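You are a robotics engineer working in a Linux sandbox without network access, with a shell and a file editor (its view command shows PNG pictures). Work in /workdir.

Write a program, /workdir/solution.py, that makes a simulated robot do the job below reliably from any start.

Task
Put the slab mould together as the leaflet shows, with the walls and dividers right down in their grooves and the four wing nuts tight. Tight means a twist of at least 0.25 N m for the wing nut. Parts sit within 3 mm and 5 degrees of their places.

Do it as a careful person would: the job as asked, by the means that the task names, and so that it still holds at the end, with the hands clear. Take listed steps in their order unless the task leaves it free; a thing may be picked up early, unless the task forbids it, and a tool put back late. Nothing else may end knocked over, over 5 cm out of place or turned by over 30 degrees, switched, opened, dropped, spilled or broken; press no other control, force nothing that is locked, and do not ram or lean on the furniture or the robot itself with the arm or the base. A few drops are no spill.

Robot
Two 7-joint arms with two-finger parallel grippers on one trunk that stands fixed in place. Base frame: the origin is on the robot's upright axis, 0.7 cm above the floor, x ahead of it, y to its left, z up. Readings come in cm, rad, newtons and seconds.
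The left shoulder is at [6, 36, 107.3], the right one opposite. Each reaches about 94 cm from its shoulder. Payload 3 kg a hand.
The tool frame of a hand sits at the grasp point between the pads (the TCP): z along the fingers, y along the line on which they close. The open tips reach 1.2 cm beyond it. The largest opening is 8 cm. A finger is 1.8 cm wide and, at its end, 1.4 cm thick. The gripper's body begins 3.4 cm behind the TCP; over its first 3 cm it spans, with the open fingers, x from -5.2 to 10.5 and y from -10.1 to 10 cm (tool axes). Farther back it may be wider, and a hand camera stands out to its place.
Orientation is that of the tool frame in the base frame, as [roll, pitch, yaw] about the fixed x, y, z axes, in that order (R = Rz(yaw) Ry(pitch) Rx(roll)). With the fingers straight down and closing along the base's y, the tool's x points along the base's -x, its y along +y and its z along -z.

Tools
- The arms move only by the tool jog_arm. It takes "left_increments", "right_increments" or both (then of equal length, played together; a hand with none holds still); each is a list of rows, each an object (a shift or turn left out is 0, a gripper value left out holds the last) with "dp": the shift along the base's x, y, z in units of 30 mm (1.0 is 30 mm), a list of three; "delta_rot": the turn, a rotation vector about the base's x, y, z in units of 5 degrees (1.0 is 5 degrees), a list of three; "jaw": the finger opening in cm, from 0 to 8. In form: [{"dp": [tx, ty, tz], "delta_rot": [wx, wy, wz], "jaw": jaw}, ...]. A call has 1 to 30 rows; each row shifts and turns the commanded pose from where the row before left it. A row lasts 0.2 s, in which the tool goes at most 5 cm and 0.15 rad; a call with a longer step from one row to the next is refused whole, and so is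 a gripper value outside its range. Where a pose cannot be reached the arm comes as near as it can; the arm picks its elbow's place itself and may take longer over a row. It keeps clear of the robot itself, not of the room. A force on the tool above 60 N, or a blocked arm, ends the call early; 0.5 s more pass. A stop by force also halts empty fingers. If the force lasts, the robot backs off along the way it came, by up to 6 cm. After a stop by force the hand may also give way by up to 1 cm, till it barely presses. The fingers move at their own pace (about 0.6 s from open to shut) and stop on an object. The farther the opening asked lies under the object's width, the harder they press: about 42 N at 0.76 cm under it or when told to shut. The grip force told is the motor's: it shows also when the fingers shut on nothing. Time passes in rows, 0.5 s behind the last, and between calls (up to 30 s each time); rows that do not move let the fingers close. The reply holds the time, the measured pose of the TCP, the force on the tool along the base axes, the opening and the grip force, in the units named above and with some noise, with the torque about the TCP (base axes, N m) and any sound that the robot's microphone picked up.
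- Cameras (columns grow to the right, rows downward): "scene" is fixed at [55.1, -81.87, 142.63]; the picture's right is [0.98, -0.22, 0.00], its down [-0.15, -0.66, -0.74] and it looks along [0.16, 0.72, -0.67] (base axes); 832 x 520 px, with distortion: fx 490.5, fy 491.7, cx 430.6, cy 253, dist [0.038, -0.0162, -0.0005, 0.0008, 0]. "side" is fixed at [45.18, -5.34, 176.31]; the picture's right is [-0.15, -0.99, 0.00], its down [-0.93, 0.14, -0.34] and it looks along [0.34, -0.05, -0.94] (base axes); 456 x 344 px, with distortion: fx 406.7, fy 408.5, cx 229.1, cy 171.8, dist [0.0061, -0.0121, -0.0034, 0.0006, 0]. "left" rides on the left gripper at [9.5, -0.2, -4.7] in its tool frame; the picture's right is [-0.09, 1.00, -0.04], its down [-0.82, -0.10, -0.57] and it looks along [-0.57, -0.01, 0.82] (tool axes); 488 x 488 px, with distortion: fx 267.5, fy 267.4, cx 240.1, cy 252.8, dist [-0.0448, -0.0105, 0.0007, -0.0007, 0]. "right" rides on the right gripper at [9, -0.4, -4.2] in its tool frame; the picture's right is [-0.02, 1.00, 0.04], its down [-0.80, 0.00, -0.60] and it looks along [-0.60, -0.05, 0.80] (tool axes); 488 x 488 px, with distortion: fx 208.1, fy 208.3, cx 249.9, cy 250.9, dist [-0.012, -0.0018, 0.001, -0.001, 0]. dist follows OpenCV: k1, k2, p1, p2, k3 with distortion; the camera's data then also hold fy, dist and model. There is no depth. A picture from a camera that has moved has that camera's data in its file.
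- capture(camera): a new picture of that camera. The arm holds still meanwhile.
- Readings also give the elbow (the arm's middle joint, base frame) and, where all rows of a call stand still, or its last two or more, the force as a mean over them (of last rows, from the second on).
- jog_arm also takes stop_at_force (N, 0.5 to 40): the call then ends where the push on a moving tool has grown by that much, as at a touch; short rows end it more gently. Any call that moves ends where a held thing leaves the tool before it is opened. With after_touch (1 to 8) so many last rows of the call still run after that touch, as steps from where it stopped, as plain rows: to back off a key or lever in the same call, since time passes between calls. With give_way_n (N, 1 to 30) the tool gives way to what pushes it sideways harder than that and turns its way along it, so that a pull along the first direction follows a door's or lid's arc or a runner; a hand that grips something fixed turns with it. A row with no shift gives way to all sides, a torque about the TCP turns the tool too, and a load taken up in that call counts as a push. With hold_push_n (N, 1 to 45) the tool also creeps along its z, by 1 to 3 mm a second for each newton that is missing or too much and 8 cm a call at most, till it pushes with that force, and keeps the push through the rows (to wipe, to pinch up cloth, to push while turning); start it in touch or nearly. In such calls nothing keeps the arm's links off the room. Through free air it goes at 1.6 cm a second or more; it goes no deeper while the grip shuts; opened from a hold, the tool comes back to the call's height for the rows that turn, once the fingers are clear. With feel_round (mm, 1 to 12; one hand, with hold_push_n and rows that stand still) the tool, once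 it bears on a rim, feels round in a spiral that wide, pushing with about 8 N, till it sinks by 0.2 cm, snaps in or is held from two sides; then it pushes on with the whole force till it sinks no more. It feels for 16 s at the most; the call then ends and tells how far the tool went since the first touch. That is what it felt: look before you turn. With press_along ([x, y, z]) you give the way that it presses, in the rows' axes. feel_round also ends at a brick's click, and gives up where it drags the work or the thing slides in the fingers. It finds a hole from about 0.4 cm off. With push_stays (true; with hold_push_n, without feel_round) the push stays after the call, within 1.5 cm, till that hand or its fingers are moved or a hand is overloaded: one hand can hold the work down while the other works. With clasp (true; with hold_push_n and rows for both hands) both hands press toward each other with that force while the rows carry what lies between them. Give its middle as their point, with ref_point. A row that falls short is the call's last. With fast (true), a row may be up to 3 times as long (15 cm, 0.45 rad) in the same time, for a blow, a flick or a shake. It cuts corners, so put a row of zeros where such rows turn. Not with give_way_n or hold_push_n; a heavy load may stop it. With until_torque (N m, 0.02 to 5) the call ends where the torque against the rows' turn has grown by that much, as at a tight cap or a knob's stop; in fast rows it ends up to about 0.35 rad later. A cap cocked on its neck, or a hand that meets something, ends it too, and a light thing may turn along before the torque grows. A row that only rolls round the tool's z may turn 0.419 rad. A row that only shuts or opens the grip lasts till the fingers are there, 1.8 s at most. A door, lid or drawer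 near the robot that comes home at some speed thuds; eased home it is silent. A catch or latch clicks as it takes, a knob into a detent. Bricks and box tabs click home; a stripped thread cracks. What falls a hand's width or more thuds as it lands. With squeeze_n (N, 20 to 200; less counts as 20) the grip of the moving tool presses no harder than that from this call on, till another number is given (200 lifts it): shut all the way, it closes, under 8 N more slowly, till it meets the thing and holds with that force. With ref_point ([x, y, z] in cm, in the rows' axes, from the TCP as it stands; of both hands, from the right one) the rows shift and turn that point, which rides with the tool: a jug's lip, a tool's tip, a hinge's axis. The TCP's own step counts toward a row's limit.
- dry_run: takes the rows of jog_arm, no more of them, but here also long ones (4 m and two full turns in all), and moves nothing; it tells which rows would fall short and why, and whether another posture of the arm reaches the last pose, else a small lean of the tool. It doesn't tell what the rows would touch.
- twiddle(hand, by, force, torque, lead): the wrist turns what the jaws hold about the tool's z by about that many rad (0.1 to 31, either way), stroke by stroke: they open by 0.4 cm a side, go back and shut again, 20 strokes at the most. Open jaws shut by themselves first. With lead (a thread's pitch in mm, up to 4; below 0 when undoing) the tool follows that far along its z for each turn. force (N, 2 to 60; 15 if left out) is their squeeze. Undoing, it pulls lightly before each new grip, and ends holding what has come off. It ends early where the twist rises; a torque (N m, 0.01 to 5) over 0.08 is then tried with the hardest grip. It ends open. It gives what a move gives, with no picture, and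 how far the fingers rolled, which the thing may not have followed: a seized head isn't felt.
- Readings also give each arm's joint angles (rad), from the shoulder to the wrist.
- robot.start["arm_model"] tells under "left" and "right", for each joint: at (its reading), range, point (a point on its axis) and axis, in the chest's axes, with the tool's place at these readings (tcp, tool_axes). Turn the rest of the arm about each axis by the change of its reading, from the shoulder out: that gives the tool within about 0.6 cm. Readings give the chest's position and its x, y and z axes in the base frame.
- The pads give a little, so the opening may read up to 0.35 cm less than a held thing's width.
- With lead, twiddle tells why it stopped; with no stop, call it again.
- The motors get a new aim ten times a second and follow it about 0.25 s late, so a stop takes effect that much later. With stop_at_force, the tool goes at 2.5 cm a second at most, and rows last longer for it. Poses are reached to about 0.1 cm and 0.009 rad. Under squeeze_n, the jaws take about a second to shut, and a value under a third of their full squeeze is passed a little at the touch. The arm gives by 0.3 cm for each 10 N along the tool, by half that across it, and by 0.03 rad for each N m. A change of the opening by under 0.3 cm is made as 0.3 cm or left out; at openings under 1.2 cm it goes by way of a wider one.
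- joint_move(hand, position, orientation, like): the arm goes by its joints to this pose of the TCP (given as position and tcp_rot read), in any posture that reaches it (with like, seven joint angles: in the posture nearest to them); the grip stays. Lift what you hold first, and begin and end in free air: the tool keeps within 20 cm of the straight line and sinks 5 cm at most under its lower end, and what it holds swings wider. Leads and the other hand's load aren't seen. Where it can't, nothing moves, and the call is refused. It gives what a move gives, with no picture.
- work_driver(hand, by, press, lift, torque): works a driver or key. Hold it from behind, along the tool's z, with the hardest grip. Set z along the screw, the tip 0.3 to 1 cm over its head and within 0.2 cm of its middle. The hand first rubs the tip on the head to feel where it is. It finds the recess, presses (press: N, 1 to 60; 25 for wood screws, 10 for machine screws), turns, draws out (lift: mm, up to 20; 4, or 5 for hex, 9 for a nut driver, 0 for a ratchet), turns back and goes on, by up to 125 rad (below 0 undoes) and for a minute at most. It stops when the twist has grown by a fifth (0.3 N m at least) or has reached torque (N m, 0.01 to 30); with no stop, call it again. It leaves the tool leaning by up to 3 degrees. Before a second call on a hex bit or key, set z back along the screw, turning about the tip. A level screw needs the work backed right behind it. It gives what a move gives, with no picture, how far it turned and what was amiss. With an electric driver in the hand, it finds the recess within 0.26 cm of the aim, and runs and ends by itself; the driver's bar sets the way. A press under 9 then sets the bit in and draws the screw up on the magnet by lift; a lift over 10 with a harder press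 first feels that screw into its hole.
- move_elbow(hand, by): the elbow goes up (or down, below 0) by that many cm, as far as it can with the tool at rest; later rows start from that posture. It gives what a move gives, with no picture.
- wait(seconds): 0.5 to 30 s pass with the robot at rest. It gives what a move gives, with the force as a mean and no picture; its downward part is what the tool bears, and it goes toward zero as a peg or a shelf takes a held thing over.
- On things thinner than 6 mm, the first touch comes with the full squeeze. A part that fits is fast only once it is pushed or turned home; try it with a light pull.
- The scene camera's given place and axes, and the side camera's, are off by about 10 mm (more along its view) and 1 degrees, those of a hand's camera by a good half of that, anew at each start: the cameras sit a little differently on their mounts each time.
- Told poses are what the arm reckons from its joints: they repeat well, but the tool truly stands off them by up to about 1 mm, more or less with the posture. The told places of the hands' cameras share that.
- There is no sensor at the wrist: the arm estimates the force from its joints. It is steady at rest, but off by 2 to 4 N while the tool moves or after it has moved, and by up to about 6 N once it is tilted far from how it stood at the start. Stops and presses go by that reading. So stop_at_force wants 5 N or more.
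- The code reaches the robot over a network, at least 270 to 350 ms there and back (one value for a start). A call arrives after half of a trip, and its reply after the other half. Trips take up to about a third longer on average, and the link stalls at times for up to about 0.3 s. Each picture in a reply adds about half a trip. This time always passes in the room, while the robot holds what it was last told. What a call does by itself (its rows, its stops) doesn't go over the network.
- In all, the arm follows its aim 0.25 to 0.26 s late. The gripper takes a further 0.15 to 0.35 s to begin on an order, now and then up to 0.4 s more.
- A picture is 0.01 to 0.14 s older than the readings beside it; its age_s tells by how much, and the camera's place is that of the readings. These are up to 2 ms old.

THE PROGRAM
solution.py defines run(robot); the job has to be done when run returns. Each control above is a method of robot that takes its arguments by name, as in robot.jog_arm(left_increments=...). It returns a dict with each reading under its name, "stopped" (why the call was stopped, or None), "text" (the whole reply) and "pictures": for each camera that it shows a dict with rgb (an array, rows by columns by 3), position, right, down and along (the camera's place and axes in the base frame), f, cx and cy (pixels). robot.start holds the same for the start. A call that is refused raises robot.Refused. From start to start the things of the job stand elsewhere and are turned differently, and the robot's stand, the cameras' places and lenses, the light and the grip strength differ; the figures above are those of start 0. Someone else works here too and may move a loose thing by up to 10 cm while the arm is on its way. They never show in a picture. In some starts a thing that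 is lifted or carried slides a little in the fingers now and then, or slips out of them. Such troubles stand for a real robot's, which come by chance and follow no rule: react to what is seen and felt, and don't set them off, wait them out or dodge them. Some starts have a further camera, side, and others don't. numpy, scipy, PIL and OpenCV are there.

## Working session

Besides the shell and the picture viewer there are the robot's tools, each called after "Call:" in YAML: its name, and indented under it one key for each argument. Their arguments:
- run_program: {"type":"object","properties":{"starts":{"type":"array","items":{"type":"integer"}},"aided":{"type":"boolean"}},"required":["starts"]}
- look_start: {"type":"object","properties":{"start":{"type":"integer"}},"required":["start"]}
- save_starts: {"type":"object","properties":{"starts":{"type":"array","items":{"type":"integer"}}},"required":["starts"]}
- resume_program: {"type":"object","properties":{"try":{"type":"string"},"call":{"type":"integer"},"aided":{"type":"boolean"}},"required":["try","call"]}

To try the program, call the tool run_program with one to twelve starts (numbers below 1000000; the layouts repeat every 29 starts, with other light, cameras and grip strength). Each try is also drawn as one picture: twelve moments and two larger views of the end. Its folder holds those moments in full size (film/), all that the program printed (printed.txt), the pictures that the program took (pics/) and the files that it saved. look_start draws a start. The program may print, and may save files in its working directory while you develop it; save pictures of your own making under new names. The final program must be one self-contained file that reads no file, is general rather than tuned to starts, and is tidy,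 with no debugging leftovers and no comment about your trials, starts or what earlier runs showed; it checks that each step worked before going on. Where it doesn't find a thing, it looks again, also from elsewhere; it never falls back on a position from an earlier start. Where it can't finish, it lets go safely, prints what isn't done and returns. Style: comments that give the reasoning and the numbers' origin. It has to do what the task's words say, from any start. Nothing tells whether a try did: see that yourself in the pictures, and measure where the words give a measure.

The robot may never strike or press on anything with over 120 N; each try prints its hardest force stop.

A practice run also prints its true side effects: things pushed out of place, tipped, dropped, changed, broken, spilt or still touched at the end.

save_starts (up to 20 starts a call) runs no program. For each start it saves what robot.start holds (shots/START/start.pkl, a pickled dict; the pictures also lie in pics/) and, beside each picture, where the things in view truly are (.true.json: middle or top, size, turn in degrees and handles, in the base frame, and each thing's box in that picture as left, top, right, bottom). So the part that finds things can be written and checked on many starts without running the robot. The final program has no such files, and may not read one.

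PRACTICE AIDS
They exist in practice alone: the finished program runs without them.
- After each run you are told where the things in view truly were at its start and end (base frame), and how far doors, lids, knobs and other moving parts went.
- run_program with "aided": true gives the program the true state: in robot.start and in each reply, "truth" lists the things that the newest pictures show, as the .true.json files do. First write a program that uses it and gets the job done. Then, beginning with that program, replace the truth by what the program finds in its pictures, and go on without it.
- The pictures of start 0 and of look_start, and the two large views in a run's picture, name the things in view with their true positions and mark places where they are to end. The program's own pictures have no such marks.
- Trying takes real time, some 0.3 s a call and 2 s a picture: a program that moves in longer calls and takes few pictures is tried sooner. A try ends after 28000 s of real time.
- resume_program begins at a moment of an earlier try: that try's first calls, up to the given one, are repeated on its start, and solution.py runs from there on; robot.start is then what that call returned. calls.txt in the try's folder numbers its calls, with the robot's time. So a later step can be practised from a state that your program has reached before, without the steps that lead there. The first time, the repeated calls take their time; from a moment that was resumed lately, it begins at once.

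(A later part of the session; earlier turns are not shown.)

```bash
cd /workdir && sed -n 1,360p src/f_job.py
```

```text
# --------------------------------------------------------------------------
# The assembly
# --------------------------------------------------------------------------

FREE_STROKES = 7     # of the 10 or more half turns, at 0.1 a turn, from a stud's tip to the bar
FAST, SLOW = 23, 8   # degrees a row, on a free thread and toward the end
WINGS_CLEAR = 4.8    # the wings, 3.6 across, have to pass between the open fingers
TIGHT = 0.55         # N m: the 0.25 asked for, and the 0.3 by which the arm's estimate can be off
HOLD_DOWN = 15.0     # N: 20 from the nut, friction then bears several times that twist
HALF_TURN = pose(rotation=turn(180 * Z))


class Job(Handler):
    def __init__(self, robot):
        super().__init__(robot)
        # A degenerate fit in numpy or Qhull is worth another look, like any other trouble.
        self.setbacks = (Trouble, robot.Refused, ValueError, RuntimeError)
        self.base_in_reach = self.walls_in_doubt = False
        self.early_moves = KIT["wing nut"]   # how many more tries are worth it to clear nuts out of the way
        self.unchecked = []   # nuts on their studs that are not known to be tight
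        self.run_down = []    # nuts that have been down on their bar

    # ---- Bringing the base within reach

    def overreach(self, base):
        """By how much the hardest of the empty places lies beyond easy reach."""
        worst = -np.inf
        for kind, arms, slot in self.duties:
            place, beyond = base @ slot, []
            for arm in arms:
                way = (place[:3, 3] - arm.shoulder)[:2]
                # Gripping a long part off its middle, or leaning along it, gains about 6.
                gain = 0 if kind == "wing nut" else 6 * abs(unit(way) @ place[:2, 0])
                beyond.append(np.linalg.norm(way) - gain - (arm.upper + arm.fore + arm.offset - 3))
            worst = max(worst, min(beyond))
        return worst

    def plan_pull(self):
        """Where to slide the base, and the parts that lie in its way."""
        self.duties = [(kind, self.arms if kind == "wing nut" else
                        {self.nearest_arm(b.centre) for b in self.loose if b.kind == kind} or self.arms, slot)
                       for kind in KIT for slot in self.slots(kind)]
        start, shape = self.mould.pose, self.shapes["base"]
        rim = shape.points[shape.points[:, 2] < shape.low[2] + 0.01][::2] + 0.4 * Z

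        def outline_gap(body, path):
            """Distance, seen from above, from the moving base to a body."""
            points = np.concatenate([apply(inverse(p), body.points) for p in path])
            return (abs(points[:, :2]) - shape.high[:2]).max(1).min()

        options = []
        for back, aside, spin in itertools.product(range(-2, 21), range(-12, 13, 2), range(-20, 21, 5)):
            goal = pose(start[:3, 3] + (-back, aside, 0), turn(spin * Z) @ start[:3, :3])
            # It may jut over the table's edge only so far that pressing a wall in can't tip it.
            jut = -self.bench.inside(apply(goal, np.array([11.25 * X, -11.25 * X, 8.25 * Y, -8.25 * Y]) * shape.scale)).min()
            if jut < 2.5:
                beyond = self.overreach(goal)
                options.append((max(0, beyond + 1) + 4 * max(0, beyond - 0.8) + 0.5 * max(0, jut + 2)
                                + 0.4 * (self.footroom(goal) < 0.3).sum() + 0.03 * np.hypot(back, aside) + 0.02 * abs(spin), goal))
        best = (np.inf, start, [])
        for cost, goal in sorted(options, key=lambda o: o[0]):
            if cost >= best[0]:
                break
            path = [between(start, goal, share) for share in np.linspace(0.2, 1, 5)]
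            for body in self.boards + [b for b in self.fixtures if b.kind == "leaflet"]:
                cost += 3 * max(0, min(0.7, outline_gap(body, [start])) - outline_gap(body, path))
            blocking = [b for b in self.loose if outline_gap(b, path) < min(0.5, outline_gap(b, [start]) - 0.1)]
            cost += sum({"wing nut": 1.0, "clamp bar": 2.5}.get(b.kind, 8.0) for b in blocking)
            # The hand will need room between the finished mould and the nuts.
            cost += sum(0.03 * max(0, 5 - outline_gap(b, [goal]).clip(0)) ** 2 for b in self.loose if b.kind == "wing nut")
            if cost < best[0]:
                best = (cost, goal, blocking)
        log('pull',start[:2,3],'->',best[1][:2,3],'spin',apart(start,best[1])[1],'cost',best[0],'beyond',self.overreach(best[1]),'inside',self.bench.inside(best[1][:3,3]),[b.kind for b in best[2]]) #D
        return best[1:]

    def hemmed_in(self, base):
        """The nuts that are fairly easy to grip now, but hardly beside the finished mould."""
        nuts, later = [b for b in self.loose if b.kind == "wing nut"], copy.copy(self)
        solids = [apply(slot, corners) for kind in KIT for slot in self.slots(kind) for corners in self.shapes[kind].solids]
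        later.mould, later.loose = Body("base", Shape(self.mould.shape.solids + solids), base), []
        log('hemmed',np.round([later.cost_to_lift(n) for n in nuts]),np.round([self.cost_to_lift(n) for n in nuts])) #D
        return [nut for nut in nuts if later.cost_to_lift(nut) > max(12, self.cost_to_lift(nut) + 3)]

    def make_ready(self):
        """Take one step toward having the base within reach and the nuts clear of it."""
        goal, blocking = self.plan_pull()
        if apart(self.mould.pose, goal)[0] < 2.5 and self.overreach(self.mould.pose) < max(0.5, self.overreach(goal) + 0.5):
            goal, blocking = self.mould.pose, []
        if not blocking and self.early_moves:
            blocking, self.early_moves = self.hemmed_in(goal), self.early_moves - 1
        if blocking:
            self.move_aside(blocking[:1], [self.mould.at(between(self.mould.pose, goal, share)) for share in (0.5, 1)])
        elif goal is self.mould.pose:
            self.base_in_reach = True
        else:
            self.pull_base(goal)

    def pull_base(self, goal):
        """Slide the base nearer by its two front studs, one in each hand."""
        left, right = self.arms
        start = self.mould.pose
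        self.locate_mould(self.look_at(right, [(self.mould.centre, yaw, 55, 27) for yaw in (0, 70)]))
        if apart(start, self.mould.pose)[0] > 1:
            return
        start = self.mould.pose
        studs = apply(start, np.array([(x, y, STUD_TOP) for x, y in STUDS]) * self.shapes["base"].scale)
        studs = sorted(sorted(studs, key=lambda s: s[0])[:2], key=lambda s: -s[1])
        yaw = heading(studs[1] - studs[0])
        holds = {left: hand_pose(studs[0] - 2.6 * Z, yaw), right: hand_pose(studs[1] - 2.6 * Z, yaw + 180)}
        for arm in (right, left):
            self.travel(arm, shifted(holds[arm], 6 * Z), 2.5)
        for arm in self.arms:
            if arm.lower(6, 0.5) > 0.3:
                raise Trouble("the fingers met something above a stud")
        for arm in self.arms:
            arm.grip(0.0)
        if all(0.25 < arm.opening < 0.9 for arm in self.arms):
            motions = [between(start, goal, k / 25) @ inverse(start) for k in range(1, 26)]
            rows = {arm.name + "_increments": arm.rows([motion @ arm.aim for motion in motions]) for arm in self.arms}
            # It slides with under 10 N; much more means that it has run into something.
            left.readings.update(self.robot.jog_arm(**rows, stop_at_force=20))
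            log('pulled',left.readings['stopped'],[a.read('ft_force') for a in self.arms]) #D
            ends = [arm.pose[:3, 3] for arm in self.arms]
            spin = turn((heading(ends[1] - ends[0]) - yaw) * Z)
            self.mould.pose = pose((np.mean(ends, 0) - spin @ np.mean(studs, 0)) * (1, 1, 0), spin) @ start
        for arm in self.arms:
            arm.aim = arm.pose
            arm.grip(2.5)
        for arm in self.arms:
            arm.lift(6)
        self.park(right)
        self.locate_mould(self.look_at(left, [(self.mould.centre, yaw, 55, 27) for yaw in (-90, -20)]))
        self.base_in_reach = apart(self.mould.pose, goal)[0] < 1.5

    # ---- Walls, dividers and bars

    def vantage(self, arm, goal, highest):
        """The pose from which the other hand best sees what the holding hand's camera,
        which looks along the load, can't: how the load has slid and tipped in the grip."""
        watcher, depth = arm.other, self.travel_in(arm.load.kind)
        part = arm.load.at(shifted(goal, (depth - 0.5) * Z))
        tools = [shifted(goal, rise * Z) @ inverse(arm.load.pose) for rise in (depth, 0, highest + 1)]
        best, least = None, np.inf
        for yaw, dip in itertools.product(range(0, 360, 15), (22, 36, 50)):
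            for distance in (21, 24, 27, 30, 34, 39):
                tool = watcher.watching(part.centre - 1.5 * Z, yaw, dip, distance)
                if (watcher.reaches(tool, 1.5, 30) and all(watcher.room(tool, t) > 4 for t in tools)
                        and self.clearance(watcher, tool, 8) >= 2):
                    points, _, _, gradients = watcher.imagine(tool, tools[0]).edges(part, self.things())
                    levers = leverage(part.pose, points, gradients)[:, [0, 2, 4]]
                    # What counts is the doubt at the part's ends, where a degree is about 0.2 cm.
                    doubt = np.diag(np.linalg.inv(levers.T @ levers + np.eye(3))) @ (1, 1, 0.2 ** 2)
                    if doubt < least:
                        best, least = tool, doubt
                    break
        if best is None:
            raise Trouble("the other hand finds no place to watch from")
        log('vantage',pp(best),least**.5) #D
        return best

    def measure(self, arm, part):
        """Where a part in or under the hand is, from both hands' cameras. The mould is
        fitted in the same pictures, so that the arms' and cameras' own errors cancel."""
        views = near, far = arm.look(), arm.other.look()
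        self.locate_mould([far], [part])
        seen_from_afar = self.mould.pose
        hunt(self.mould, [near], self.loose + [part], (0.1, 0.1, 0.07, 0, 0, 0.2))
        far.told = self.mould.pose @ inverse(seen_from_afar) @ far.told
        refine({self.mould: (0.1, 0.1, 0.05, 0, 0, 0.3)}, views, self.loose + [part], trim=CAMERA_ERROR)
        # Between flat pads a part can only slide and swivel; a large slip has to prove itself.
        fits = []
        for slip, handicap in ((0.1, 0.0), (0.6, 0.06)):
            fit = part.at(part.pose)
            hunt(fit, views, self.things(), (slip, 0.04, slip, 0, 10 * slip, 0))
            refine({fit: (0.2, 0.05, 0.2, 0.02, 1, 0.1)}, views, self.things(), reaches=(3, 2, 2))
            fits.append((edge_share(fit, views, self.things()) - handicap, fit))
        share, fit = max(fits, key=lambda f: f[0])
        _d=inverse(part.pose)@fit.pose; log('   in hand',_d[:3,3],rotvec_of(_d[:3,:3]),'shares',[round(float(f[0]),2) for f in fits],'arms',self.mould.centre-seen_from_afar[:3,3],'views',[v.index for v in views]); NOTES.setdefault('fits',[]).append(([(v.index,v.trim,v.told) for v in views],part.kind,fit.pose,self.mould.pose,[(b.kind,b.pose) for b in self.placed],part.pose)) #D
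        if share < 0.3:
            raise Trouble(f"can't make out the {part.kind}")
        return fit

    def measure_load(self, arm, slot):
        """The load's pose in its slot's frame."""
        self.check_load(arm)
        part = self.measure(arm, arm.load.at(arm.pose @ arm.load.pose))
        slip = inverse(arm.pose @ arm.load.pose) @ part.pose
        arm.load.pose = nudged(arm.load.pose, np.r_[slip[:3, 3] * (1, 0, 1), rotvec_of(slip[:3, :3]) * Y])
        arm.aim = arm.pose
        return inverse(self.mould.pose @ slot) @ part.pose

    def insert(self, arm, slot):
        """Line the load up over its slot, work it in and press it home."""
        kind, depth = arm.load.kind, self.travel_in(arm.load.kind)
        ends = np.outer((-0.5, 0.5), arm.load.shape.size * X)

        def tool_at(height, along=0.0):
            """The tool's pose that holds the load square and this far above its seat."""
            seat = self.mould.pose @ slot
            return seat @ pose((along, 0, height)) @ inverse(seat @ offset) @ arm.pose

        # Till the mould has been seen again the load stays above its studs.
        over_studs = self.shapes["base"].high[2] + 1.2 - arm.load.at(slot).corners[:, 2].min()
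        vantage = self.vantage(arm, self.mould.pose @ slot, over_studs)
        if self.way(arm.other, arm.other.pose, vantage, 8, True):
            self.travel(arm.other, vantage, 8)
        self.carry(arm, shifted(self.mould.pose @ slot, over_studs * Z))
        self.travel(arm.other, vantage, 8)
        for width in (0.15, 0.22, 0.3):
            for _ in range(4):
                offset = self.measure_load(arm, slot)
                log('  hover error',offset[:3,3]-(depth+.6)*Z,rotvec_of(offset[:3,:3])) #D
                if abs(apply(offset, ends) - ends - (depth + 0.6) * Z).max() < 0.3:
                    break
                arm.slide(tool_at(depth + 0.6), 0.5, stop_at_force=10)
            # An end that catches on the rim swivels the part under less force than
            # the arm can feel, so the cameras check that both ends have entered.
            sunk = np.zeros(2)
            for sweep in (width, 1.4 * width, 1.4 * width):
                # Where one end is in, going a little more than the play that way frees the other.
                entry = tool_at(depth - 0.2, 0.15 * np.dot(sunk > 0.3, (-1, 1)))
                arm.slide(shifted(entry, max(0, arm.aim[2, 3] - entry[2, 3] - 0.4) * Z), 0.3, stop_at_force=20)
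                arm.wiggle(entry, self.mould.pose @ slot, sweep, min(0.5, depth - 0.2), stop_at_force=25)
                _f=arm.read('ft_force') #D
                offset = self.measure_load(arm, slot)
                sunk = depth - apply(offset, ends)[:, 2]
                log('  entered',sunk,'off',offset[:2,3],rotvec_of(offset[:3,:3]),_f) #D
                if sunk.min() > 0.3:
                    break
            home = tool_at(0)
            if sunk.min() > 0.3 and self.press_home(arm, home, self.mould.pose @ slot):
                break
            arm.lift(home[2, 3] + depth + 0.8 - arm.aim[2, 3])
        else:
            raise Trouble(f"the {kind} does not go in")
        part = self.measure(arm, self.release(arm).at(self.mould.pose @ slot))
        _d=inverse(self.mould.pose@slot)@part.pose; log('  SEATED',kind,_d[:3,3],rotvec_of(_d[:3,:3])) #D
        self.loose.append(part)
        if not self.accept(part, slot, sure=0.25):   # these pictures are good to about 0.15
            raise Trouble(f"the {kind} is not in its place")

    def accept(self, part, slot, sure):
        """Count a loose part as in, if it is. Where it seems off by more than `sure`, touch
        decides: a part can be right down only in its grooves or on its studs."""
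        seat = self.mould.pose @ slot
        # Its grooves and slots are hidden there, so only its outline is compared.
        error = abs(abs(apply(inverse(seat), part.corners)) - abs(part.shape.corners)).max()
        if error > 0.8 or (error > sure and not self.pressed_down(part, seat)):
            return False
        self.loose.remove(part)
        self.add_to_mould(part.kind, slot)
        return True

    def handiest(self, point, along):
        """The arm and pose that best bring the fingertips to a point, closing across a line."""
        options = [(arm, hand_pose(point + (tip_depth(lean) - 0.2) * Z, heading(along) + yaw, lean), abs(lean))
                   for arm in self.arms for yaw in (0, 180) for lean in (0, -20, 20)]
        return min(options, key=lambda o: strain(*o[:2]) + 0.1 * o[2] + 0.01 * sum(apart(o[0].pose, o[1])))[:2]

    def pressed_down(self, part, seat):
        """Press on both ends of a part with the shut fingers; tells if they are there, and down."""
        heights = []
        for x in np.array((-1, 1)) * min(part.shape.high[0] - 2.5, 8):   # clear of walls and studs
            arm, tool = self.handiest(apply(seat, (x, 0, part.shape.high[2])), seat[:3, 0])
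            self.travel(arm, shifted(tool, 4 * Z), 0)
            arm.settle(shifted(tool, 4 * Z))
            arm.lower(3)
            arm.lower(1.8, 0.12, 12)
            heights.append(arm.pose[2, 3] - tool[2, 3])
            arm.lift(4)
        log('  FELT',part.kind,np.array(heights)) #D
        return -0.55 < min(heights) and max(heights) < 0.22

    def press_home(self, arm, home, seat):
        """Push an entered part down, easing it past whatever stops it on the way
        (the dividers' slots meet at half depth). Returns whether it got right down."""
        for sweep, push in ((0.12, 8), (0.2, 8), (0.28, 12), (0.2, 20)):
            arm.slide(shifted(home, (arm.aim[2, 3] - home[2, 3]) * seat[:3, 2]), stop_at_force=20)
            arm.lower(arm.aim[2, 3] - home[2, 3] + 0.7, 0.3, push + 4, seat[:3, 2])
            log('  pressed',arm.pose[2,3]-home[2,3],arm.read('ft_force')) #D
            if arm.pose[2, 3] - home[2, 3] < 0.2:
                return True
            arm.wiggle(arm.aim, seat, sweep, 0, hold_push_n=push)
            arm.aim = arm.pose
            log('  eased',arm.pose[2,3]-home[2,3],arm.read('ft_force')) #D
        return arm.pose[2, 3] - home[2, 3] < 0.2

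    def pinch(self, top, along):
        """Shut the fingers on the place where a wall's upper edge belongs, which sets it upright."""
        arm, tool = self.handiest(top - 2 * Z, along)
        self.travel(arm, shifted(tool, 5 * Z), 4.5)
        arm.settle(shifted(tool, 5 * Z))
        if arm.lower(5) < 0.3:
            arm.grip(0.0)
            log('  pinched',arm.opening,arm.read('ft_force')) #D
            arm.grip(2.5)
        arm.lift(5)

    def check_long_walls(self):
        """Their grooves are so shallow that a knock can leave them leaning by 12 degrees,
        or throw them out. Returns whether they stand upright, and if not, sees to it."""
        arm, walls = self.nearest_arm(self.mould.centre), [b for b in self.placed if b.kind == "long wall"]
        along = wrapped(2 * heading(self.mould.pose[:3, 0]), about=-90 * arm.side) / 2
        views = self.look_at(arm, [(self.mould.centre + 3 * Z, along + way, dip, 25) for way, dip in ((0, 60), (40, 85), (-40, 85))])
        self.locate_mould(views)
        for wall in walls:
            self.take_from_mould(wall)
            seat, top = self.mould.pose @ wall.pose, wall.shape.high * Z
            found, share = max((fit_slab(wall.at(seat @ pose(-top, turn(lean * X)) @ pose(top)), views, self.things(), lean != 0)
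                                for lean in (0, -10, 10)), key=lambda fit: fit.share)
            error = apply(inverse(seat) @ found.pose, top) - top
            log('  WALL',error,share,len(views)) #D
            wall = self.add_to_mould(wall.kind, wall.pose)
            if share < CREDIBLE or abs(error).max() > 1.6:
                if not self.pressed_down(wall, seat):
                    self.take_from_mould(wall)
                    return False
            elif abs(error[1]) > 0.25:
                self.pinch(apply(seat, top), seat[:3, 0])
                return False
        return True

    def slab_step(self, kind):
        """Put in one more wall, divider or bar, or take it a step toward that."""
        turns = [pose()] if "wall" in kind else [pose(), HALF_TURN]
        slots = [slot @ half for slot in self.slots(kind) for half in turns]
        parts = self.loose_parts(kind)
        goals = [(0, self.mould.pose @ slot) for slot in slots]

        def plans():
            """Each part's best plan for each place, costed with what that leaves to its twin."""
            table = {(part, k): self.plan(part, self.arms, goals[k:k + len(turns)]) for part in self.loose
                     if part.kind == kind and not lies_flat(part) for k in range(0, len(slots), len(turns))}
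            log('plans',[(k,p and round(p.cost,1)) for (_,k),p in table.items()]) #D
            return [plan._replace(cost=plan.cost + 0.7 * min([twin.cost if twin else 30 for (other, j), twin in table.items()
                                                              if other is not part and j != k], default=0))
                    for (part, k), plan in table.items() if plan]

        def cost_alone(part, limit=np.inf):
            cost = self.cost_to_lift(part) if lies_flat(part) else (self.plan(part, self.arms, goals) or NO_PLAN).cost
            return cost if cost < limit else np.inf

        # Where neither part has a plan they take turns, since either may be in the other's way.
        plan = min(plans(), key=lambda p: p.cost, default=None)
        part = plan.part if plan else parts[0]
        self.loose.sort(key=lambda b: b is part)
        self.inspect(plan.arm if plan else self.nearest_arm(part.centre), part)
        if part not in self.loose or any(self.accept(part, slot, sure=0) for slot in slots):
            return
        slabs = [b for b in self.loose if b is not part and b.kind != "wing nut"]
        if lies_flat(part) or (kind != "clamp bar" and part.gap(slabs + [self.mould], 4) < 3):
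            now = cost_alone(part)
            if now > 12 and self.shove(part, lambda: cost_alone(part, now - 2)):
                return
        if self.shove_free(part):
            return
        if lies_flat(part):
            first, plan = self.plan_hand_over(part, goals + self.way_stations(part))
```

```bash
cd /workdir && sed -n 360,689p src/f_job.py
```

```text
            first, plan = self.plan_hand_over(part, goals + self.way_stations(part))
            self.hand_over(first, plan)
        else:
            plan = min((p for p in plans() if p.part is part), key=lambda p: p.cost, default=None)
            plan = plan or self.plan(part, self.arms, self.way_stations(part))
            if plan is None:
                self.move_aside([part])
                return
            self.pick(plan)
        for slot, (_, goal) in zip(slots, goals):
            if goal is plan.goal:
                self.insert(plan.arm, slot)
                return
        self.set_down(plan.arm, plan.goal)

    def way_stations(self, part):
        """Goals for a part that no one grip brings to its place. The mould's floor, or for a bar
        the walls' tops, is level and in both hands' reach. A divider would not stand there."""
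        height, yaws = (WALL_TOP, (90, 270)) if part.kind == "clamp bar" else (0, (0, 180, 20, 200, -20, 160))
        goals = [self.mould.pose @ pose((x, 0, height * part.shape.scale + part.shape.size[2] / 2), turn(yaw * Z))
                 for x in (0, -1.5, 1.5) for yaw in yaws if "divider" not in part.kind]
        return [(20 + 0.1 * rank, goal) for rank, goal in enumerate(goals)
                if part.at(shifted(goal, 0.6 * Z)).gap(self.things(but=[part])) > 0.5]

    def loose_parts(self, kind):
        if kind in self.missing():
            self.search_table()
        parts = [b for b in self.loose if b.kind == kind]
        if not parts:
            raise Trouble(f"no {kind} is to be seen")
        return parts

    # ---- Wing nuts

    def wound_up(self, arm, at):
        """The hand over a point, rolled so that a half turn ends as far past mid-roll."""
        return hand_pose(at, heading(at - arm.shoulder) + arm.roll_range.mean() + 90)

    def circle(self, arm, at):
        """Locate the mould from three sides while hovering at a point, and end wound up.
        Seen in the very posture of the job, the arm's own errors cancel."""
        self.travel(arm, self.wound_up(arm, at) @ HALF_TURN)
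        views = [arm.look()]
        for _ in range(2):
            arm.spin(-90)
            views.append(arm.look())
        self.locate_mould(views)
        return views

    def start_nut(self, arm, slot):
        """Set the held nut on its stud and turn it till the thread holds it."""
        def over_stud(rise):
            """The tool's pose with the nut's foot this far above the stud's tip."""
            centre = (self.mould.pose @ slot)[:3, 3] + (self.travel_in("wing nut") + rise) * Z
            tool = self.wound_up(arm, centre)
            return shifted(tool, centre - apply(tool, arm.load.centre))

        views = self.circle(arm, over_stud(2.5)[:3, 3])
        self.check_load(arm)
        # The bar, which fills these pictures, has play; the stud itself has the last word.
        tip = apply(self.mould.pose, (*slot[:2, 3], self.shapes["base"].high[2]))
        stud = Body("stud", STUD_TIP, pose(tip))
        hunt(stud, views, [], (0.1, 0.1, 0.03, 0, 0, 0))
        refine({stud: (0.2, 0.2, 0.05, 0, 0, 0)}, views, [], trim=ARM_ERROR, reaches=(3, 2, 2))
        log('  stud',stud.centre-tip,edge_share(stud, views, [])) #D
        if edge_share(stud, views, []) > 0.45:
            self.mould.pose = shifted(self.mould.pose, (stud.centre - tip).clip(-0.25, 0.25) * (1, 1, 0))
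        for feel in (0, 0, 3, 5):
            arm.settle(over_stud(0.5))
            arm.lower(1.2, 0.15, 5.0)
            log('  on stud',arm.pose[2,3]-over_stud(0)[2,3],arm.read('ft_force')) #D
            if feel:
                arm.send([{}] * 2, hold_push_n=8, feel_round=feel)
                arm.aim = arm.pose
                log('  felt',arm.pose[:3,3]-over_stud(0)[:3,3],arm.readings['text'][-400:]) #D
            arm.spin(180, hold_push_n=6)
            arm.aim = pressed = arm.pose
            log('  turned',arm.pose[2,3]-over_stud(0)[2,3],arm.read('ft_force'),arm.read('wrist_torque'),arm.opening) #D
            # A nut whose thread has taken holds against a light pull.
            arm.slide(shifted(pressed, 0.6 * Z), 0.1, stop_at_force=12)
            log('  pulled',arm.pose[2,3]-pressed[2,3],arm.read('ft_force'),arm.opening) #D
            self.check_load(arm)
            if arm.pose[2, 3] - pressed[2, 3] < 0.4:
                return
            arm.lift(0.5)
            arm.spin(-180)
        raise Trouble("the nut does not take the thread")

    def nut_hold(self, arm, nut):
        """The pose that holds a nut on its stud by the hub, as near wound up as the wings
        allow, and the turn that is left from there. The fingertips stay 0.45 above the
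        bar, so that the same height serves from the first turn to the last."""
        on_stud = self.mould.pose @ nut.pose
        tool = self.wound_up(arm, on_stud[:3, 3] + (nut.shape.low[2] + 1.2 + 0.45) * Z)
        further = wrapped(2 * (heading(on_stud[:3, 0]) - heading(tool[:3, 0])), about=-60) / 2
        return pose(tool[:3, 3], turn(further * Z) @ tool[:3, :3]), 180 + further

    def let_go_of_nut(self, arm, nut):
        nut.pose = pose(nut.centre, turn(heading((inverse(self.mould.pose) @ arm.pose)[:3, 0]) * Z))
        arm.grip(WINGS_CLEAR)

    def screw(self, arm, nut, speeds, torque, ease=0):
        """From open fingers round the nut, turn it by half turns, one for each of the speeds, till
        it takes this torque; then undo it by `ease`. Returns the turn and whether it got so tight."""
        turned, tight = 0.0, False
        for speed in speeds:
            hold, angle = self.nut_hold(arm, nut)
            arm.spin(arm.posture(arm.aim)[2] - arm.posture(hold)[2])
            arm.settle(hold, 0.15)
            arm.grip(0.0)
            _w=arm.opening #D
            if not 0.9 < arm.opening < 1.8:
                if 0.4 < arm.opening < 0.9:   # a bare stud: the nut has fallen off
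                    self.take_from_mould(nut)
                    self.unchecked.remove(nut)
                # Else the pads met the wings, which lag behind the hand once the nut is tight.
                nut.pose = nut.pose @ pose(rotation=turn(35 * Z))
                arm.grip(WINGS_CLEAR)
                raise Trouble("the fingers missed the nut's hub")
            tight = bool(arm.spin(angle, speed, until_torque=torque))
            turned += arm.posture(hold)[2] - arm.posture(arm.pose)[2]
            log('  stroke',round(turned),'of',round(angle),arm.pose[:3,3]-hold[:3,3],_w,arm.opening,arm.read('ft_force'),arm.read('wrist_torque')) #D
            if tight and ease:
                arm.spin(-min(ease, arm.roll_range[1] - 10 - arm.posture(arm.aim)[2]), SLOW)
            self.let_go_of_nut(arm, nut)
            if tight:
                break
        arm.lift(4)
        return turned, tight

    def advance_nut(self):
        """Take one nut a step further: stand it up, pass it across, or screw it on."""
        def by_hub(grasp):
            return grasp[2, 2] < -0.999 and abs(grasp[0, 0]) > 0.95 and abs(grasp[0, 3]) < 0.1

        def on_studs(slots):
            return [(0, self.mould.pose @ slot @ pose(1.2 * Z, turn(yaw * Z))) for slot in slots for yaw in (0, 90, 180, 270)]

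        def plan_for(nut):
            if nut.pose[2, 2] < 0.9:
                return None
            # Where no arm reaches both the nut and a stud, it changes hands on a clamp bar.
            bars = [self.mould.pose @ b.pose @ pose((x, 0, (b.shape.size[2] + nut.shape.size[2]) / 2), turn(yaw * Z))
                    for b in self.placed if b.kind == "clamp bar" and not self.on_bar(nut)
                    for x in (-4, 0, 4) for yaw in (0, 180)]
            bars = [(20 + sum(strain(arm, hand_pose(goal[:3, 3] + 4 * X)) for arm in self.arms)
                     + 0.3 * max(0, 10 - self.bench.inside(goal[:3, 3])), goal) for goal in bars]
            return self.plan(nut, self.arms, on_studs(self.slots("wing nut")) + bars, by_hub)

        nuts = self.loose_parts("wing nut")
        plan = min(filter(None, map(plan_for, nuts)), key=lambda p: p.cost, default=None)
        if plan is None:
            self.move_aside(nuts, useful=plan_for)
            return
        self.inspect(plan.arm, plan.part)
        plan = plan_for(plan.part) if plan.part in self.loose else None
        if plan is None:
            return
        arm = plan.arm
        slot = min(self.slots("wing nut"), key=lambda s: apart(self.mould.pose @ s, plan.goal)[0])
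        self.pick(plan)
        if apart(self.mould.pose @ slot, plan.goal)[0] > 3:
            self.set_down(arm, plan.goal)
            return
        self.park(arm.other)
        self.start_nut(arm, slot)
        arm.load, nut = None, self.add_to_mould("wing nut", slot)
        self.let_go_of_nut(arm, nut)
        self.unchecked.append(nut)
        # Nothing holds the mould yet, so the nut stays short of the bar and the twist low.
        self.screw(arm, nut, [FAST] * FREE_STROKES, 0.3)

    def plan_hold_down(self, nut):
        """The arm for a nut and, in the mould's frame, the pose in which the other hand's fingertips
        stand on a bar or a long wall: within the table's edge and clear of the turning hand."""
        at, options = self.nut_hold(self.arms[0], nut)[0][:3, 3], []
        tops = [apply(self.mould.pose @ b.pose, (x, 0, b.shape.high[2]))
                for b in self.placed if b.kind in ("clamp bar", "long wall") for x in (-5, -2.5, 0, 2.5, 5)]
        for arm, top, yaw, lean in itertools.product(self.arms, tops, range(0, 360, 45), (0, -20, 20, 32)):
            # Leaning, the fingertips stand on an edge of theirs.
            tool = hand_pose(top, heading(self.mould.pose[:3, 0]) + yaw, lean) @ pose((-0.9 * np.sign(lean), 0, -1.2))
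            lever, inside = np.linalg.norm(top - at), self.bench.inside(top)
            failures = sum(np.all(np.less(apart(tool, old), (3, 50))) for old in self.tried)
            if lever > 16 and inside > 1:
                options.append((strain(arm, self.wound_up(arm, at)) + strain(arm.other, tool) + 4 * failures
                                + 0.15 * abs(lean) + max(0, 8 - inside) - 0.3 * lever, arm, tool))
        for cost, arm, tool in sorted(options, key=lambda o: o[0]):
            turning = [self.wound_up(arm, at + rise * Z) @ pose(rotation=turn(angle * Z))
                       for angle in range(-30, 211, 30) for rise in (0, 4)]
            if (cost < np.inf and self.clearance(arm.other, shifted(tool, 3 * Z), 0) >= 2
                    and min(b.gap(self.things(), 2) for b in gripper(tool, 0)[1:]) > 1.3   # the nuts still stand high
                    and all(arm.room(hand, shifted(tool, rise * Z)) > 3.2 for hand in turning for rise in (0, 5))):
                log('pin',nut.centre[:2].round(),arm.name,(inverse(self.mould.pose)@tool)[:2,3].round(),pp(tool),cost,self.bench.inside(tool[:3,3])) #D
                return arm, inverse(self.mould.pose) @ tool
        raise Trouble("found no way to hold the mould down")

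    def hold_down(self, nut):
        """A loose mould would turn along with a tight nut and swing off the table. So one hand
        presses it down, and the other, which is returned, comes over the nut."""
        arm, place = self.plan_hold_down(nut)
        holder = arm.other
        self.tried.append(self.mould.pose @ place)

        def over_nut():
            return self.nut_hold(arm, nut)[0][:3, 3] + 4 * Z

        self.travel(holder, shifted(self.mould.pose @ place, 5 * Z), 0)
        self.travel(arm, self.wound_up(arm, over_nut()) @ HALF_TURN, WINGS_CLEAR)
        self.locate_mould([arm.look(), holder.look()])
        self.travel(holder, shifted(self.mould.pose @ place, 5 * Z))
        holder.lower(6)
        # The arm flexes outward as it presses; drawing back as much keeps the mould in reach.
        holder.slide(shifted(holder.aim, -0.06 * X), 0.008, hold_push_n=HOLD_DOWN, press_along=[0, 0, -1], push_stays=True)
        holder.aim = holder.pose
        log('  pinned',(holder.pose-self.mould.pose@place)[:3,3],holder.read('ft_force'),holder.readings['text'][:0]) #D
        self.circle(arm, over_nut())
        log('  holds',(holder.pose-self.mould.pose@place)[:3,3],holder.read('ft_force')) #D
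        if apart(holder.pose, self.mould.pose @ place)[0] > 1 or holder.read("ft_force")[2] < HOLD_DOWN / 2:
            raise Trouble("the other hand does not hold the mould down")
        return arm

    def tighten(self):
        """Tighten the nut whose turn it is. If it still turned far, parts may have
        settled under it, so all the nuts are tried once more."""
        nut = self.unchecked[0]
        arm = self.hold_down(nut)
        hold = self.nut_hold(arm, nut)[0]
        arm.spin(arm.posture(arm.aim)[2] - arm.posture(hold)[2])
        arm.settle(shifted(hold, 4 * Z))
        if arm.lower(4) > 0.3:
            raise Trouble("the fingers met something above a nut")
        # A bar juts over the walls, so the first nut to come down on it levers its other
        # end up. That nut is eased off again, and has another turn after the second.
        first = all(abs(b.centre[0] - nut.centre[0]) > 1 for b in self.run_down)
        turned, tight = self.screw(arm, nut, [SLOW / 2] + [SLOW] * 17, TIGHT, ease=130 * first)
        log('NUT',nut.centre[:2].round(),arm.name,round(turned),tight,arm.other.read('ft_force'),(arm.other.pose-arm.other.aim)[:3,3]) #D
        arm.other.aim = arm.other.pose
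        arm.other.lift(5)
        if not tight:
            raise Trouble("a nut turns without getting tight")
        self.tried.clear()
        self.run_down.append(nut)
        self.unchecked.remove(nut)
        if first or turned > 45:   # the pads alone slip by up to 25 degrees before they meet the wings
            self.unchecked += [b for b in self.placed if b.kind == "wing nut" and b not in self.unchecked]

    # ---- The whole job

    def recover(self):
        """After trouble: put down what is still held and rise clear."""
        for arm in self.arms:
            arm.aim = arm.pose
            if arm.load and arm.opening < max(0.12, arm.load_width - 0.5):
                arm.load = None
            if arm.load:
                self.park(arm.other)
                self.set_down(arm, arm.load_origin)

    def park_empty_hands(self):
        for arm in self.arms:
            with contextlib.suppress(*self.setbacks):
                if not arm.load:
                    self.park(arm)

    def persist(self, step, done, tries):
        """Repeat a step till it is done, recovering from trouble on the way."""
        for attempt in range(tries):
            if done():
                return
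            if attempt % 6 == 0:   # a grasp that failed may have been unlucky only
                self.tried.clear()
            try:
                checkpoint(self,(next((k for k in KIT if self.slots(k)),'tighten'),) if self.base_in_reach else step.__name__) #D
                self.recover()
                step()
            except self.setbacks as trouble:
                print("Trying again:", trouble)
                self.walls_in_doubt = True
                log('TROUBLE',trouble if isinstance(trouble,Trouble) else _tb.format_exc()); self.troubles=getattr(self,'troubles',0)+1 #D
                if self.troubles>MAX_TROUBLES: raise KeyError('too many troubles') #D
                self.park_empty_hands()   # from there they take other ways than the one that just failed
        if not done():
            raise Trouble("gave up after repeated tries")

    def next_step(self):
        """Work on the first of the leaflet's steps that is not done."""
        kind = next((kind for kind in KIT if self.slots(kind)), None)
        if kind is None:
            self.tighten()
        elif kind == "wing nut":
            self.advance_nut()
        # A bar would clamp a leaning wall as it is.
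        elif not self.placed or not (self.walls_in_doubt or kind == "clamp bar") or self.check_long_walls():
            self.walls_in_doubt = False
            self.slab_step(kind)

    def assemble(self):
        self.persist(self.survey, lambda: self.surveyed, 3)
        self.persist(self.make_ready, lambda: self.base_in_reach, 14)
        total = sum(KIT.values())
        for count in range(1, total + 1):
            self.persist(self.next_step, lambda count=count: len(self.placed) >= count, 16)
        self.persist(self.next_step, lambda: len(self.placed) == total and not self.unchecked, 40)

    def stand_back(self):
        """Leave nothing in the hands, take them clear, and tell what is not done."""
        with contextlib.suppress(*self.setbacks):
            self.recover()
        for arm in self.arms:
            with contextlib.suppress(*self.setbacks):
                if arm.load:   # it has no way back to its place: lay it on what is below
                    arm.lower(arm.aim[2, 3] - self.bench.height)
                    self.release(arm)
        self.park_empty_hands()
        for kind, count in KIT.items():
            left_out = count - sum(b.kind == kind for b in self.placed)
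            if left_out:
                print(f"Not done: {kind}, {left_out} of {count} not in place")
        if self.unchecked:
            print(f"Not done: wing nut, {len(self.unchecked)} not known to be tight")


def run(robot):
    job = Job(robot)
    try:
        job.assemble()
        print("The mould is together and its four nuts are tight.")
    except Trouble as trouble:
        print("Stopping:", trouble)
    job.stand_back()
```

```bash
cd /workdir && cat src/c_arm.py
```

```text
# --------------------------------------------------------------------------
# Arms
# --------------------------------------------------------------------------

STRIDE = 2.4        # cm a row: slow enough that an unforeseen knock stays under 120 N
LINK_RADIUS = 7.0
ELBOW_RADIUS = 11.0   # the joint's housing stands this far out from its told place


class Arm:
    """One arm: what it can reach, and moves between absolute poses.

    jog_arm takes steps from the last commanded pose, so that pose (`aim`) is
    tracked here and tied to the measured one again whenever a call ends early.
    """

    def __init__(self, robot, name, readings):
        self.robot, self.name, self.readings = robot, name, readings
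        self.side = 1 if name == "left" else -1
        self.model = model = {key: np.array(value, float) for key, value in robot.start["arm_model"][name].items()}
        self.chest, joints = np.array(robot.start["chest position"], float), model["point"]
        self.shoulder = self.chest + joints[0]
        self.upper = np.linalg.norm(joints[3] - joints[0])
        self.fore = np.linalg.norm(joints[4] - joints[3])
        self.offset = 8.8    # wrist centre to the roll axis (arm_model)
        self.length = 20.7   # from there along the roll axis to the TCP
        self.roll_range = np.sort(self.side * np.degrees(model["range"][6]))
        self.aim = self.pose
        self.camera = View(robot.start["pictures"][name], self, [])
        self.camera.told = inverse(self.pose) @ self.camera.told
        self.mount = np.zeros(6)       # true camera pose relative to the told one
        self.white = np.full(3, 0.6)   # how the camera shows white
        self.load = None               # the held body, posed in the tool frame
        self.other = None

    def read(self, what):
        return np.array(self.readings[f"{self.name}_{what}"], float)

    @property
    def pose(self):
        return pose(self.read("position"), Rotation.from_euler("xyz", self.read("tcp_rot")).as_matrix())

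    @property
    def opening(self):
        return float(self.read("gripper_width"))

    def chain(self, joints):
        """The tool's pose, and each joint's place and axis, at these joint angles (rad)."""
        frame, places, axes = pose(self.chest), [], []
        for point, axis, angle in zip(self.model["point"], unit(self.model["axis"]), joints - self.model["at"]):
            places.append(apply(frame, point))
            axes.append(frame[:3, :3] @ axis)
            spin = turn(np.degrees(angle) * axis)
            frame = frame @ pose(point - spin @ point, spin)
        return frame @ pose(self.model["tcp"], self.model["tool_axes"].T), np.array(places), np.array(axes)

    def track(self, joints, tool, twist=None):
        """The joint angles for a nearby pose, found as jog_arm does: by the least joint
        motion. `twist` fixes the third joint, the one that swings the elbow sideways."""
        joints, free = joints.copy(), np.ones(7)
        if twist is not None:
            joints[2], free[2] = twist, 0
        for _ in range(2 if twist is None else 4):
            here, places, axes = self.chain(joints)
            rates = np.c_[np.cross(axes, here[:3, 3] - places) / 100, axes].T * free   # m and rad
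            error = np.r_[(tool - here)[:3, 3] / 100, np.radians(rotvec_of(tool[:3, :3] @ here[:3, :3].T))]
            joints += rates.T @ np.linalg.solve(rates @ rates.T + 1e-4 * np.eye(6), error)
        return joints

    def twisted(self, way):
        """Postures with the tool where it is and the elbow ever farther to one side.
        In steps of 0.3 rad the tool strays by under 0.7 while the joints go over."""
        postures = [self.read("joint angles")]
        tool = self.chain(postures[0])[0]
        while way * postures[-1][2] < 0.5:
            postures.append(self.track(postures[-1], tool, postures[-1][2] + 0.3 * way))
            if abs(postures[-1] - postures[-2]).max() > 0.6 or np.any(np.prod(self.model["range"].T - postures[-1], axis=0) > -0.3):
                return postures[1:-1]
        return postures[1:]

    def untwisted(self):
        """The posture that has the tool where it is and the elbow on top, as at the start."""
        joints = self.model["at"]
        for tool in self.route(self.chain(joints)[0], self.pose):
            joints = self.track(joints, tool, 0)
        return joints

    def adopt(self, postures):
        place = {"position": self.read("position").tolist(), "orientation": self.read("tcp_rot").tolist()}
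        for joints in postures:
            _q=self.read('joint angles') #D
            self.readings.update(self.robot.joint_move(hand=self.name, like=joints.tolist(), **place))
            if abs(self.read('joint angles')-joints).max()>.25 or self.readings['stopped']: log('  ADOPT',_q,joints,self.read('joint angles'),self.readings['stopped']) #D
            self.aim = self.pose

    def posture(self, tool):
        """Spare reach, wrist bend, roll, wrist centre and forearm for a pose, elbow up."""
        axis = tool[:3, 2]
        flange = tool[:3, 3] - self.length * axis
        forearm = unit(flange - self.shoulder)
        for _ in range(4):
            outward = unit(forearm - (forearm @ axis) * axis)
            wrist = flange - self.offset * outward
            span = np.linalg.norm(wrist - self.shoulder)
            along = (wrist - self.shoulder) / span
            cosine = min(1.0, (span ** 2 + self.fore ** 2 - self.upper ** 2) / (2 * span * self.fore))
            forearm = cosine * along - np.sqrt(1 - cosine ** 2) * unit(Z - along[2] * along)
        bend = np.degrees(np.arctan2(forearm @ outward, forearm @ axis))
        roll = np.degrees(np.arctan2(np.cross(outward, tool[:3, 0]) @ axis, -outward @ tool[:3, 0]))
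        return self.upper + self.fore - span, bend, wrapped(roll, self.roll_range.mean()), wrist, forearm

    def reaches(self, tool, spare, least_bend=15):
        """Clear of the stretched or folded elbow, the roll stops, and of a wrist that is
        straight or, beyond that, bent upward."""
        left_over, bend, roll, _, forearm = self.posture(tool)
        upward = unit(np.cross(forearm, tool[:3, 2])) @ unit(np.cross(forearm, Z))
        return (spare < left_over < 42 and least_bend < bend < 150 and upward < 0.2
                and self.roll_range[0] + 8 < roll < self.roll_range[1] - 8)

    def bodies(self, tool, opening=None):
        """The hand and what it holds, at this pose."""
        held = [self.load.at(tool @ self.load.pose)] if self.load else []
        return gripper(tool, self.opening if opening is None else opening) + held

    def balls(self, tool):
        """Centres of balls of LINK_RADIUS that cover the wrist and the forearm."""
        wrist, forearm = self.posture(tool)[3:]
        return np.vstack([apply(tool, np.outer((-17, -24), Z)), wrist - np.outer(range(0, 40, 8), forearm)])

    def room(self, tool, other_tool):
        """Distance to the other arm, counted up to 6."""
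        mine, its = self.balls(tool), self.other.balls(other_tool)
        least = np.linalg.norm(mine[:, None] - its, axis=2).min() - 2 * LINK_RADIUS
        if np.linalg.norm(tool[:3, 3] - other_tool[:3, 3]) < 36:
            hand, other_hand = self.bodies(tool), self.other.bodies(other_tool)
            least = min(least, *(b.gap(other_hand, 6.0) for b in hand),
                        *(b.outside(its).min() - LINK_RADIUS for b in hand),
                        *(b.outside(mine).min() - LINK_RADIUS for b in other_hand))
        return min(least, 6.0)

    def route(self, start, goal):
        """Poses along a straight line, rolling the way that avoids the roll stop."""
        ends = []
        for tool in (start, goal):
            tilt = swing(-Z, tool[:3, 2])
            yaw = heading(-(turn(-tilt) @ tool[:3, 0]))
            roll, wrist = self.posture(tool)[2:4]
            ends.append(np.r_[tool[:3, 3], tilt, wrapped(yaw, roll + heading(wrist - self.shoulder))])
        change = ends[1] - ends[0]
        count = int(max(np.linalg.norm(change[:3]) / STRIDE, (np.linalg.norm(change[3:6]) + abs(change[6])) / 8.0)) + 1
        states = [ends[0] + change * k / count for k in range(1, count + 1)]
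        return [pose(s[:3], turn(s[3:6]) @ hand_pose(s[:3], s[6])[:3, :3]) for s in states]

    def line(self, goal, step):
        """Poses from the aim straight to a nearby goal, `step` cm a row."""
        distance, angle = apart(self.aim, goal)
        count = int(max(distance / step, angle / 6.0)) + 1
        return [between(self.aim, goal, k / count) for k in range(1, count + 1)]

    def rows(self, path):
        # The robot rounds each step to 0.01 cm; rounding the poses instead keeps that from adding up.
        return [{"dp": ((b[:3, 3].round(2) - a[:3, 3].round(2)) / 3.0).tolist(),
                 "delta_rot": (rotvec_of(b[:3, :3] @ a[:3, :3].T) / 5.0).tolist()}
                for a, b in zip([self.aim] + path, path)]

    def send(self, rows, **options):
        reply = self.robot.jog_arm(**{self.name + "_increments": rows}, **options)
        self.readings.update(reply)
        return reply["stopped"]

    def stopped_on(self, path):
        """After a stop the command lies on the path, as far along as the tool got."""
        here = self.pose
        steps = [between(a, b, share) for a, b in zip([self.aim] + path, path) for share in np.linspace(0, 1, 11)]
        nearest = min(steps, key=lambda p: np.dot(apart(p, here), (1.0, 0.2)))
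        distance, angle = apart(nearest, here)
        self.aim = nearest if distance < 0.25 and angle < 2.0 else here

    def follow(self, path, jaw=None, **options):
        """Play a list of poses; returns why the move stopped early, or None."""
        for first in range(0, len(path), 30):
            piece = path[first:first + 30]
            rows = self.rows(piece)
            if jaw is not None:
                rows[0]["jaw"] = float(jaw)
            stopped = self.send(rows, **options)
            if stopped:
                self.stopped_on(piece)
                return stopped
            self.aim = piece[-1]
        return None

    def slide(self, goal, step=1.5, **options):
        return self.follow(self.line(goal, step), **options)

    def settle(self, goal, within=0.07):
        """Go to a nearby pose in free air as exactly as the arm can."""
        for _ in range(2):
            self.aim = self.pose
            if np.any(np.greater(apart(self.aim, goal), (within, 5 * within))) and self.slide(goal, 0.7):
                raise Trouble(f"the {self.name} hand was stopped")
        self.aim = self.pose

    def lower(self, depth, step=0.4, force=6.0, up=Z):
        """Go straight down till something is touched; returns how much of the way is left."""
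        goal = shifted(self.aim, -depth * up)
        self.slide(goal, step, stop_at_force=force)
        return self.pose[2, 3] - goal[2, 3]

    def wiggle(self, start, frame, width, drop, **options):
        """Sink from a pose while sweeping across a frame's y axis, more slowly along its x
        axis and a little about the upright. The fits have about 0.1 of play, which is no
        more than the arm's own error; this way an edge finds its groove and stays in it."""
        phases = np.linspace(0, 2 * np.pi, 29)
        path = [pose(start[:3, 3] + frame[:3, :3] @ (0.8 * width * np.sin(t), width * np.sin(3.5 * t), -drop * t / phases[-1]),
                     turn(2.5 * width * np.sin(2 * t) * Z) @ start[:3, :3]) for t in phases]
        return self.follow([start] + path, **options)

    def spin(self, angle, step=23.0, **options):
        """Turn about the upright; clockwise, which tightens, for an angle above 0.
        A row that only rolls may turn 24 degrees."""
        count = int(abs(angle) / step) + 1
        return self.follow([pose(self.aim[:3, 3], turn(-angle * k / count * Z) @ self.aim[:3, :3])
                            for k in range(1, count + 1)], **options)

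    def lift(self, height):
        return self.slide(shifted(self.aim, height * Z), 1.0)

    def grip(self, opening, **options):
        self.send([{"jaw": float(opening)}], **options)

    def look(self):
        hands = gripper(self.pose, self.opening)[:2] + gripper(self.other.pose, self.other.opening)
        if self.load and self.load.kind == "wing nut":
            hands.append(self.bodies(self.pose)[-1])
        return View(self.robot.capture(camera=self.name)["pictures"][self.name], self, hands)

    def imagine(self, tool, other_tool):
        """The view, without its picture, that the camera would have at this pose."""
        view = copy.copy(self.camera)
        view.told, view.hands = tool @ self.camera.told, gripper(tool, 8)[:2] + gripper(other_tool, 2)
        return view

    def watching(self, target, yaw, dip, distance):
        """The pose that looks at a target along `yaw`, `dip` below level. The part of
        the picture that the fingers leave free lies about 24 degrees off the tool's axis."""
        tool = hand_pose((0, 0, 0), yaw, 90 - dip - 24)
        return shifted(tool, target - distance * (turn(yaw * Z) @ turn(dip * Y))[:, 0] - apply(tool, self.camera.told[:3, 3]))
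```

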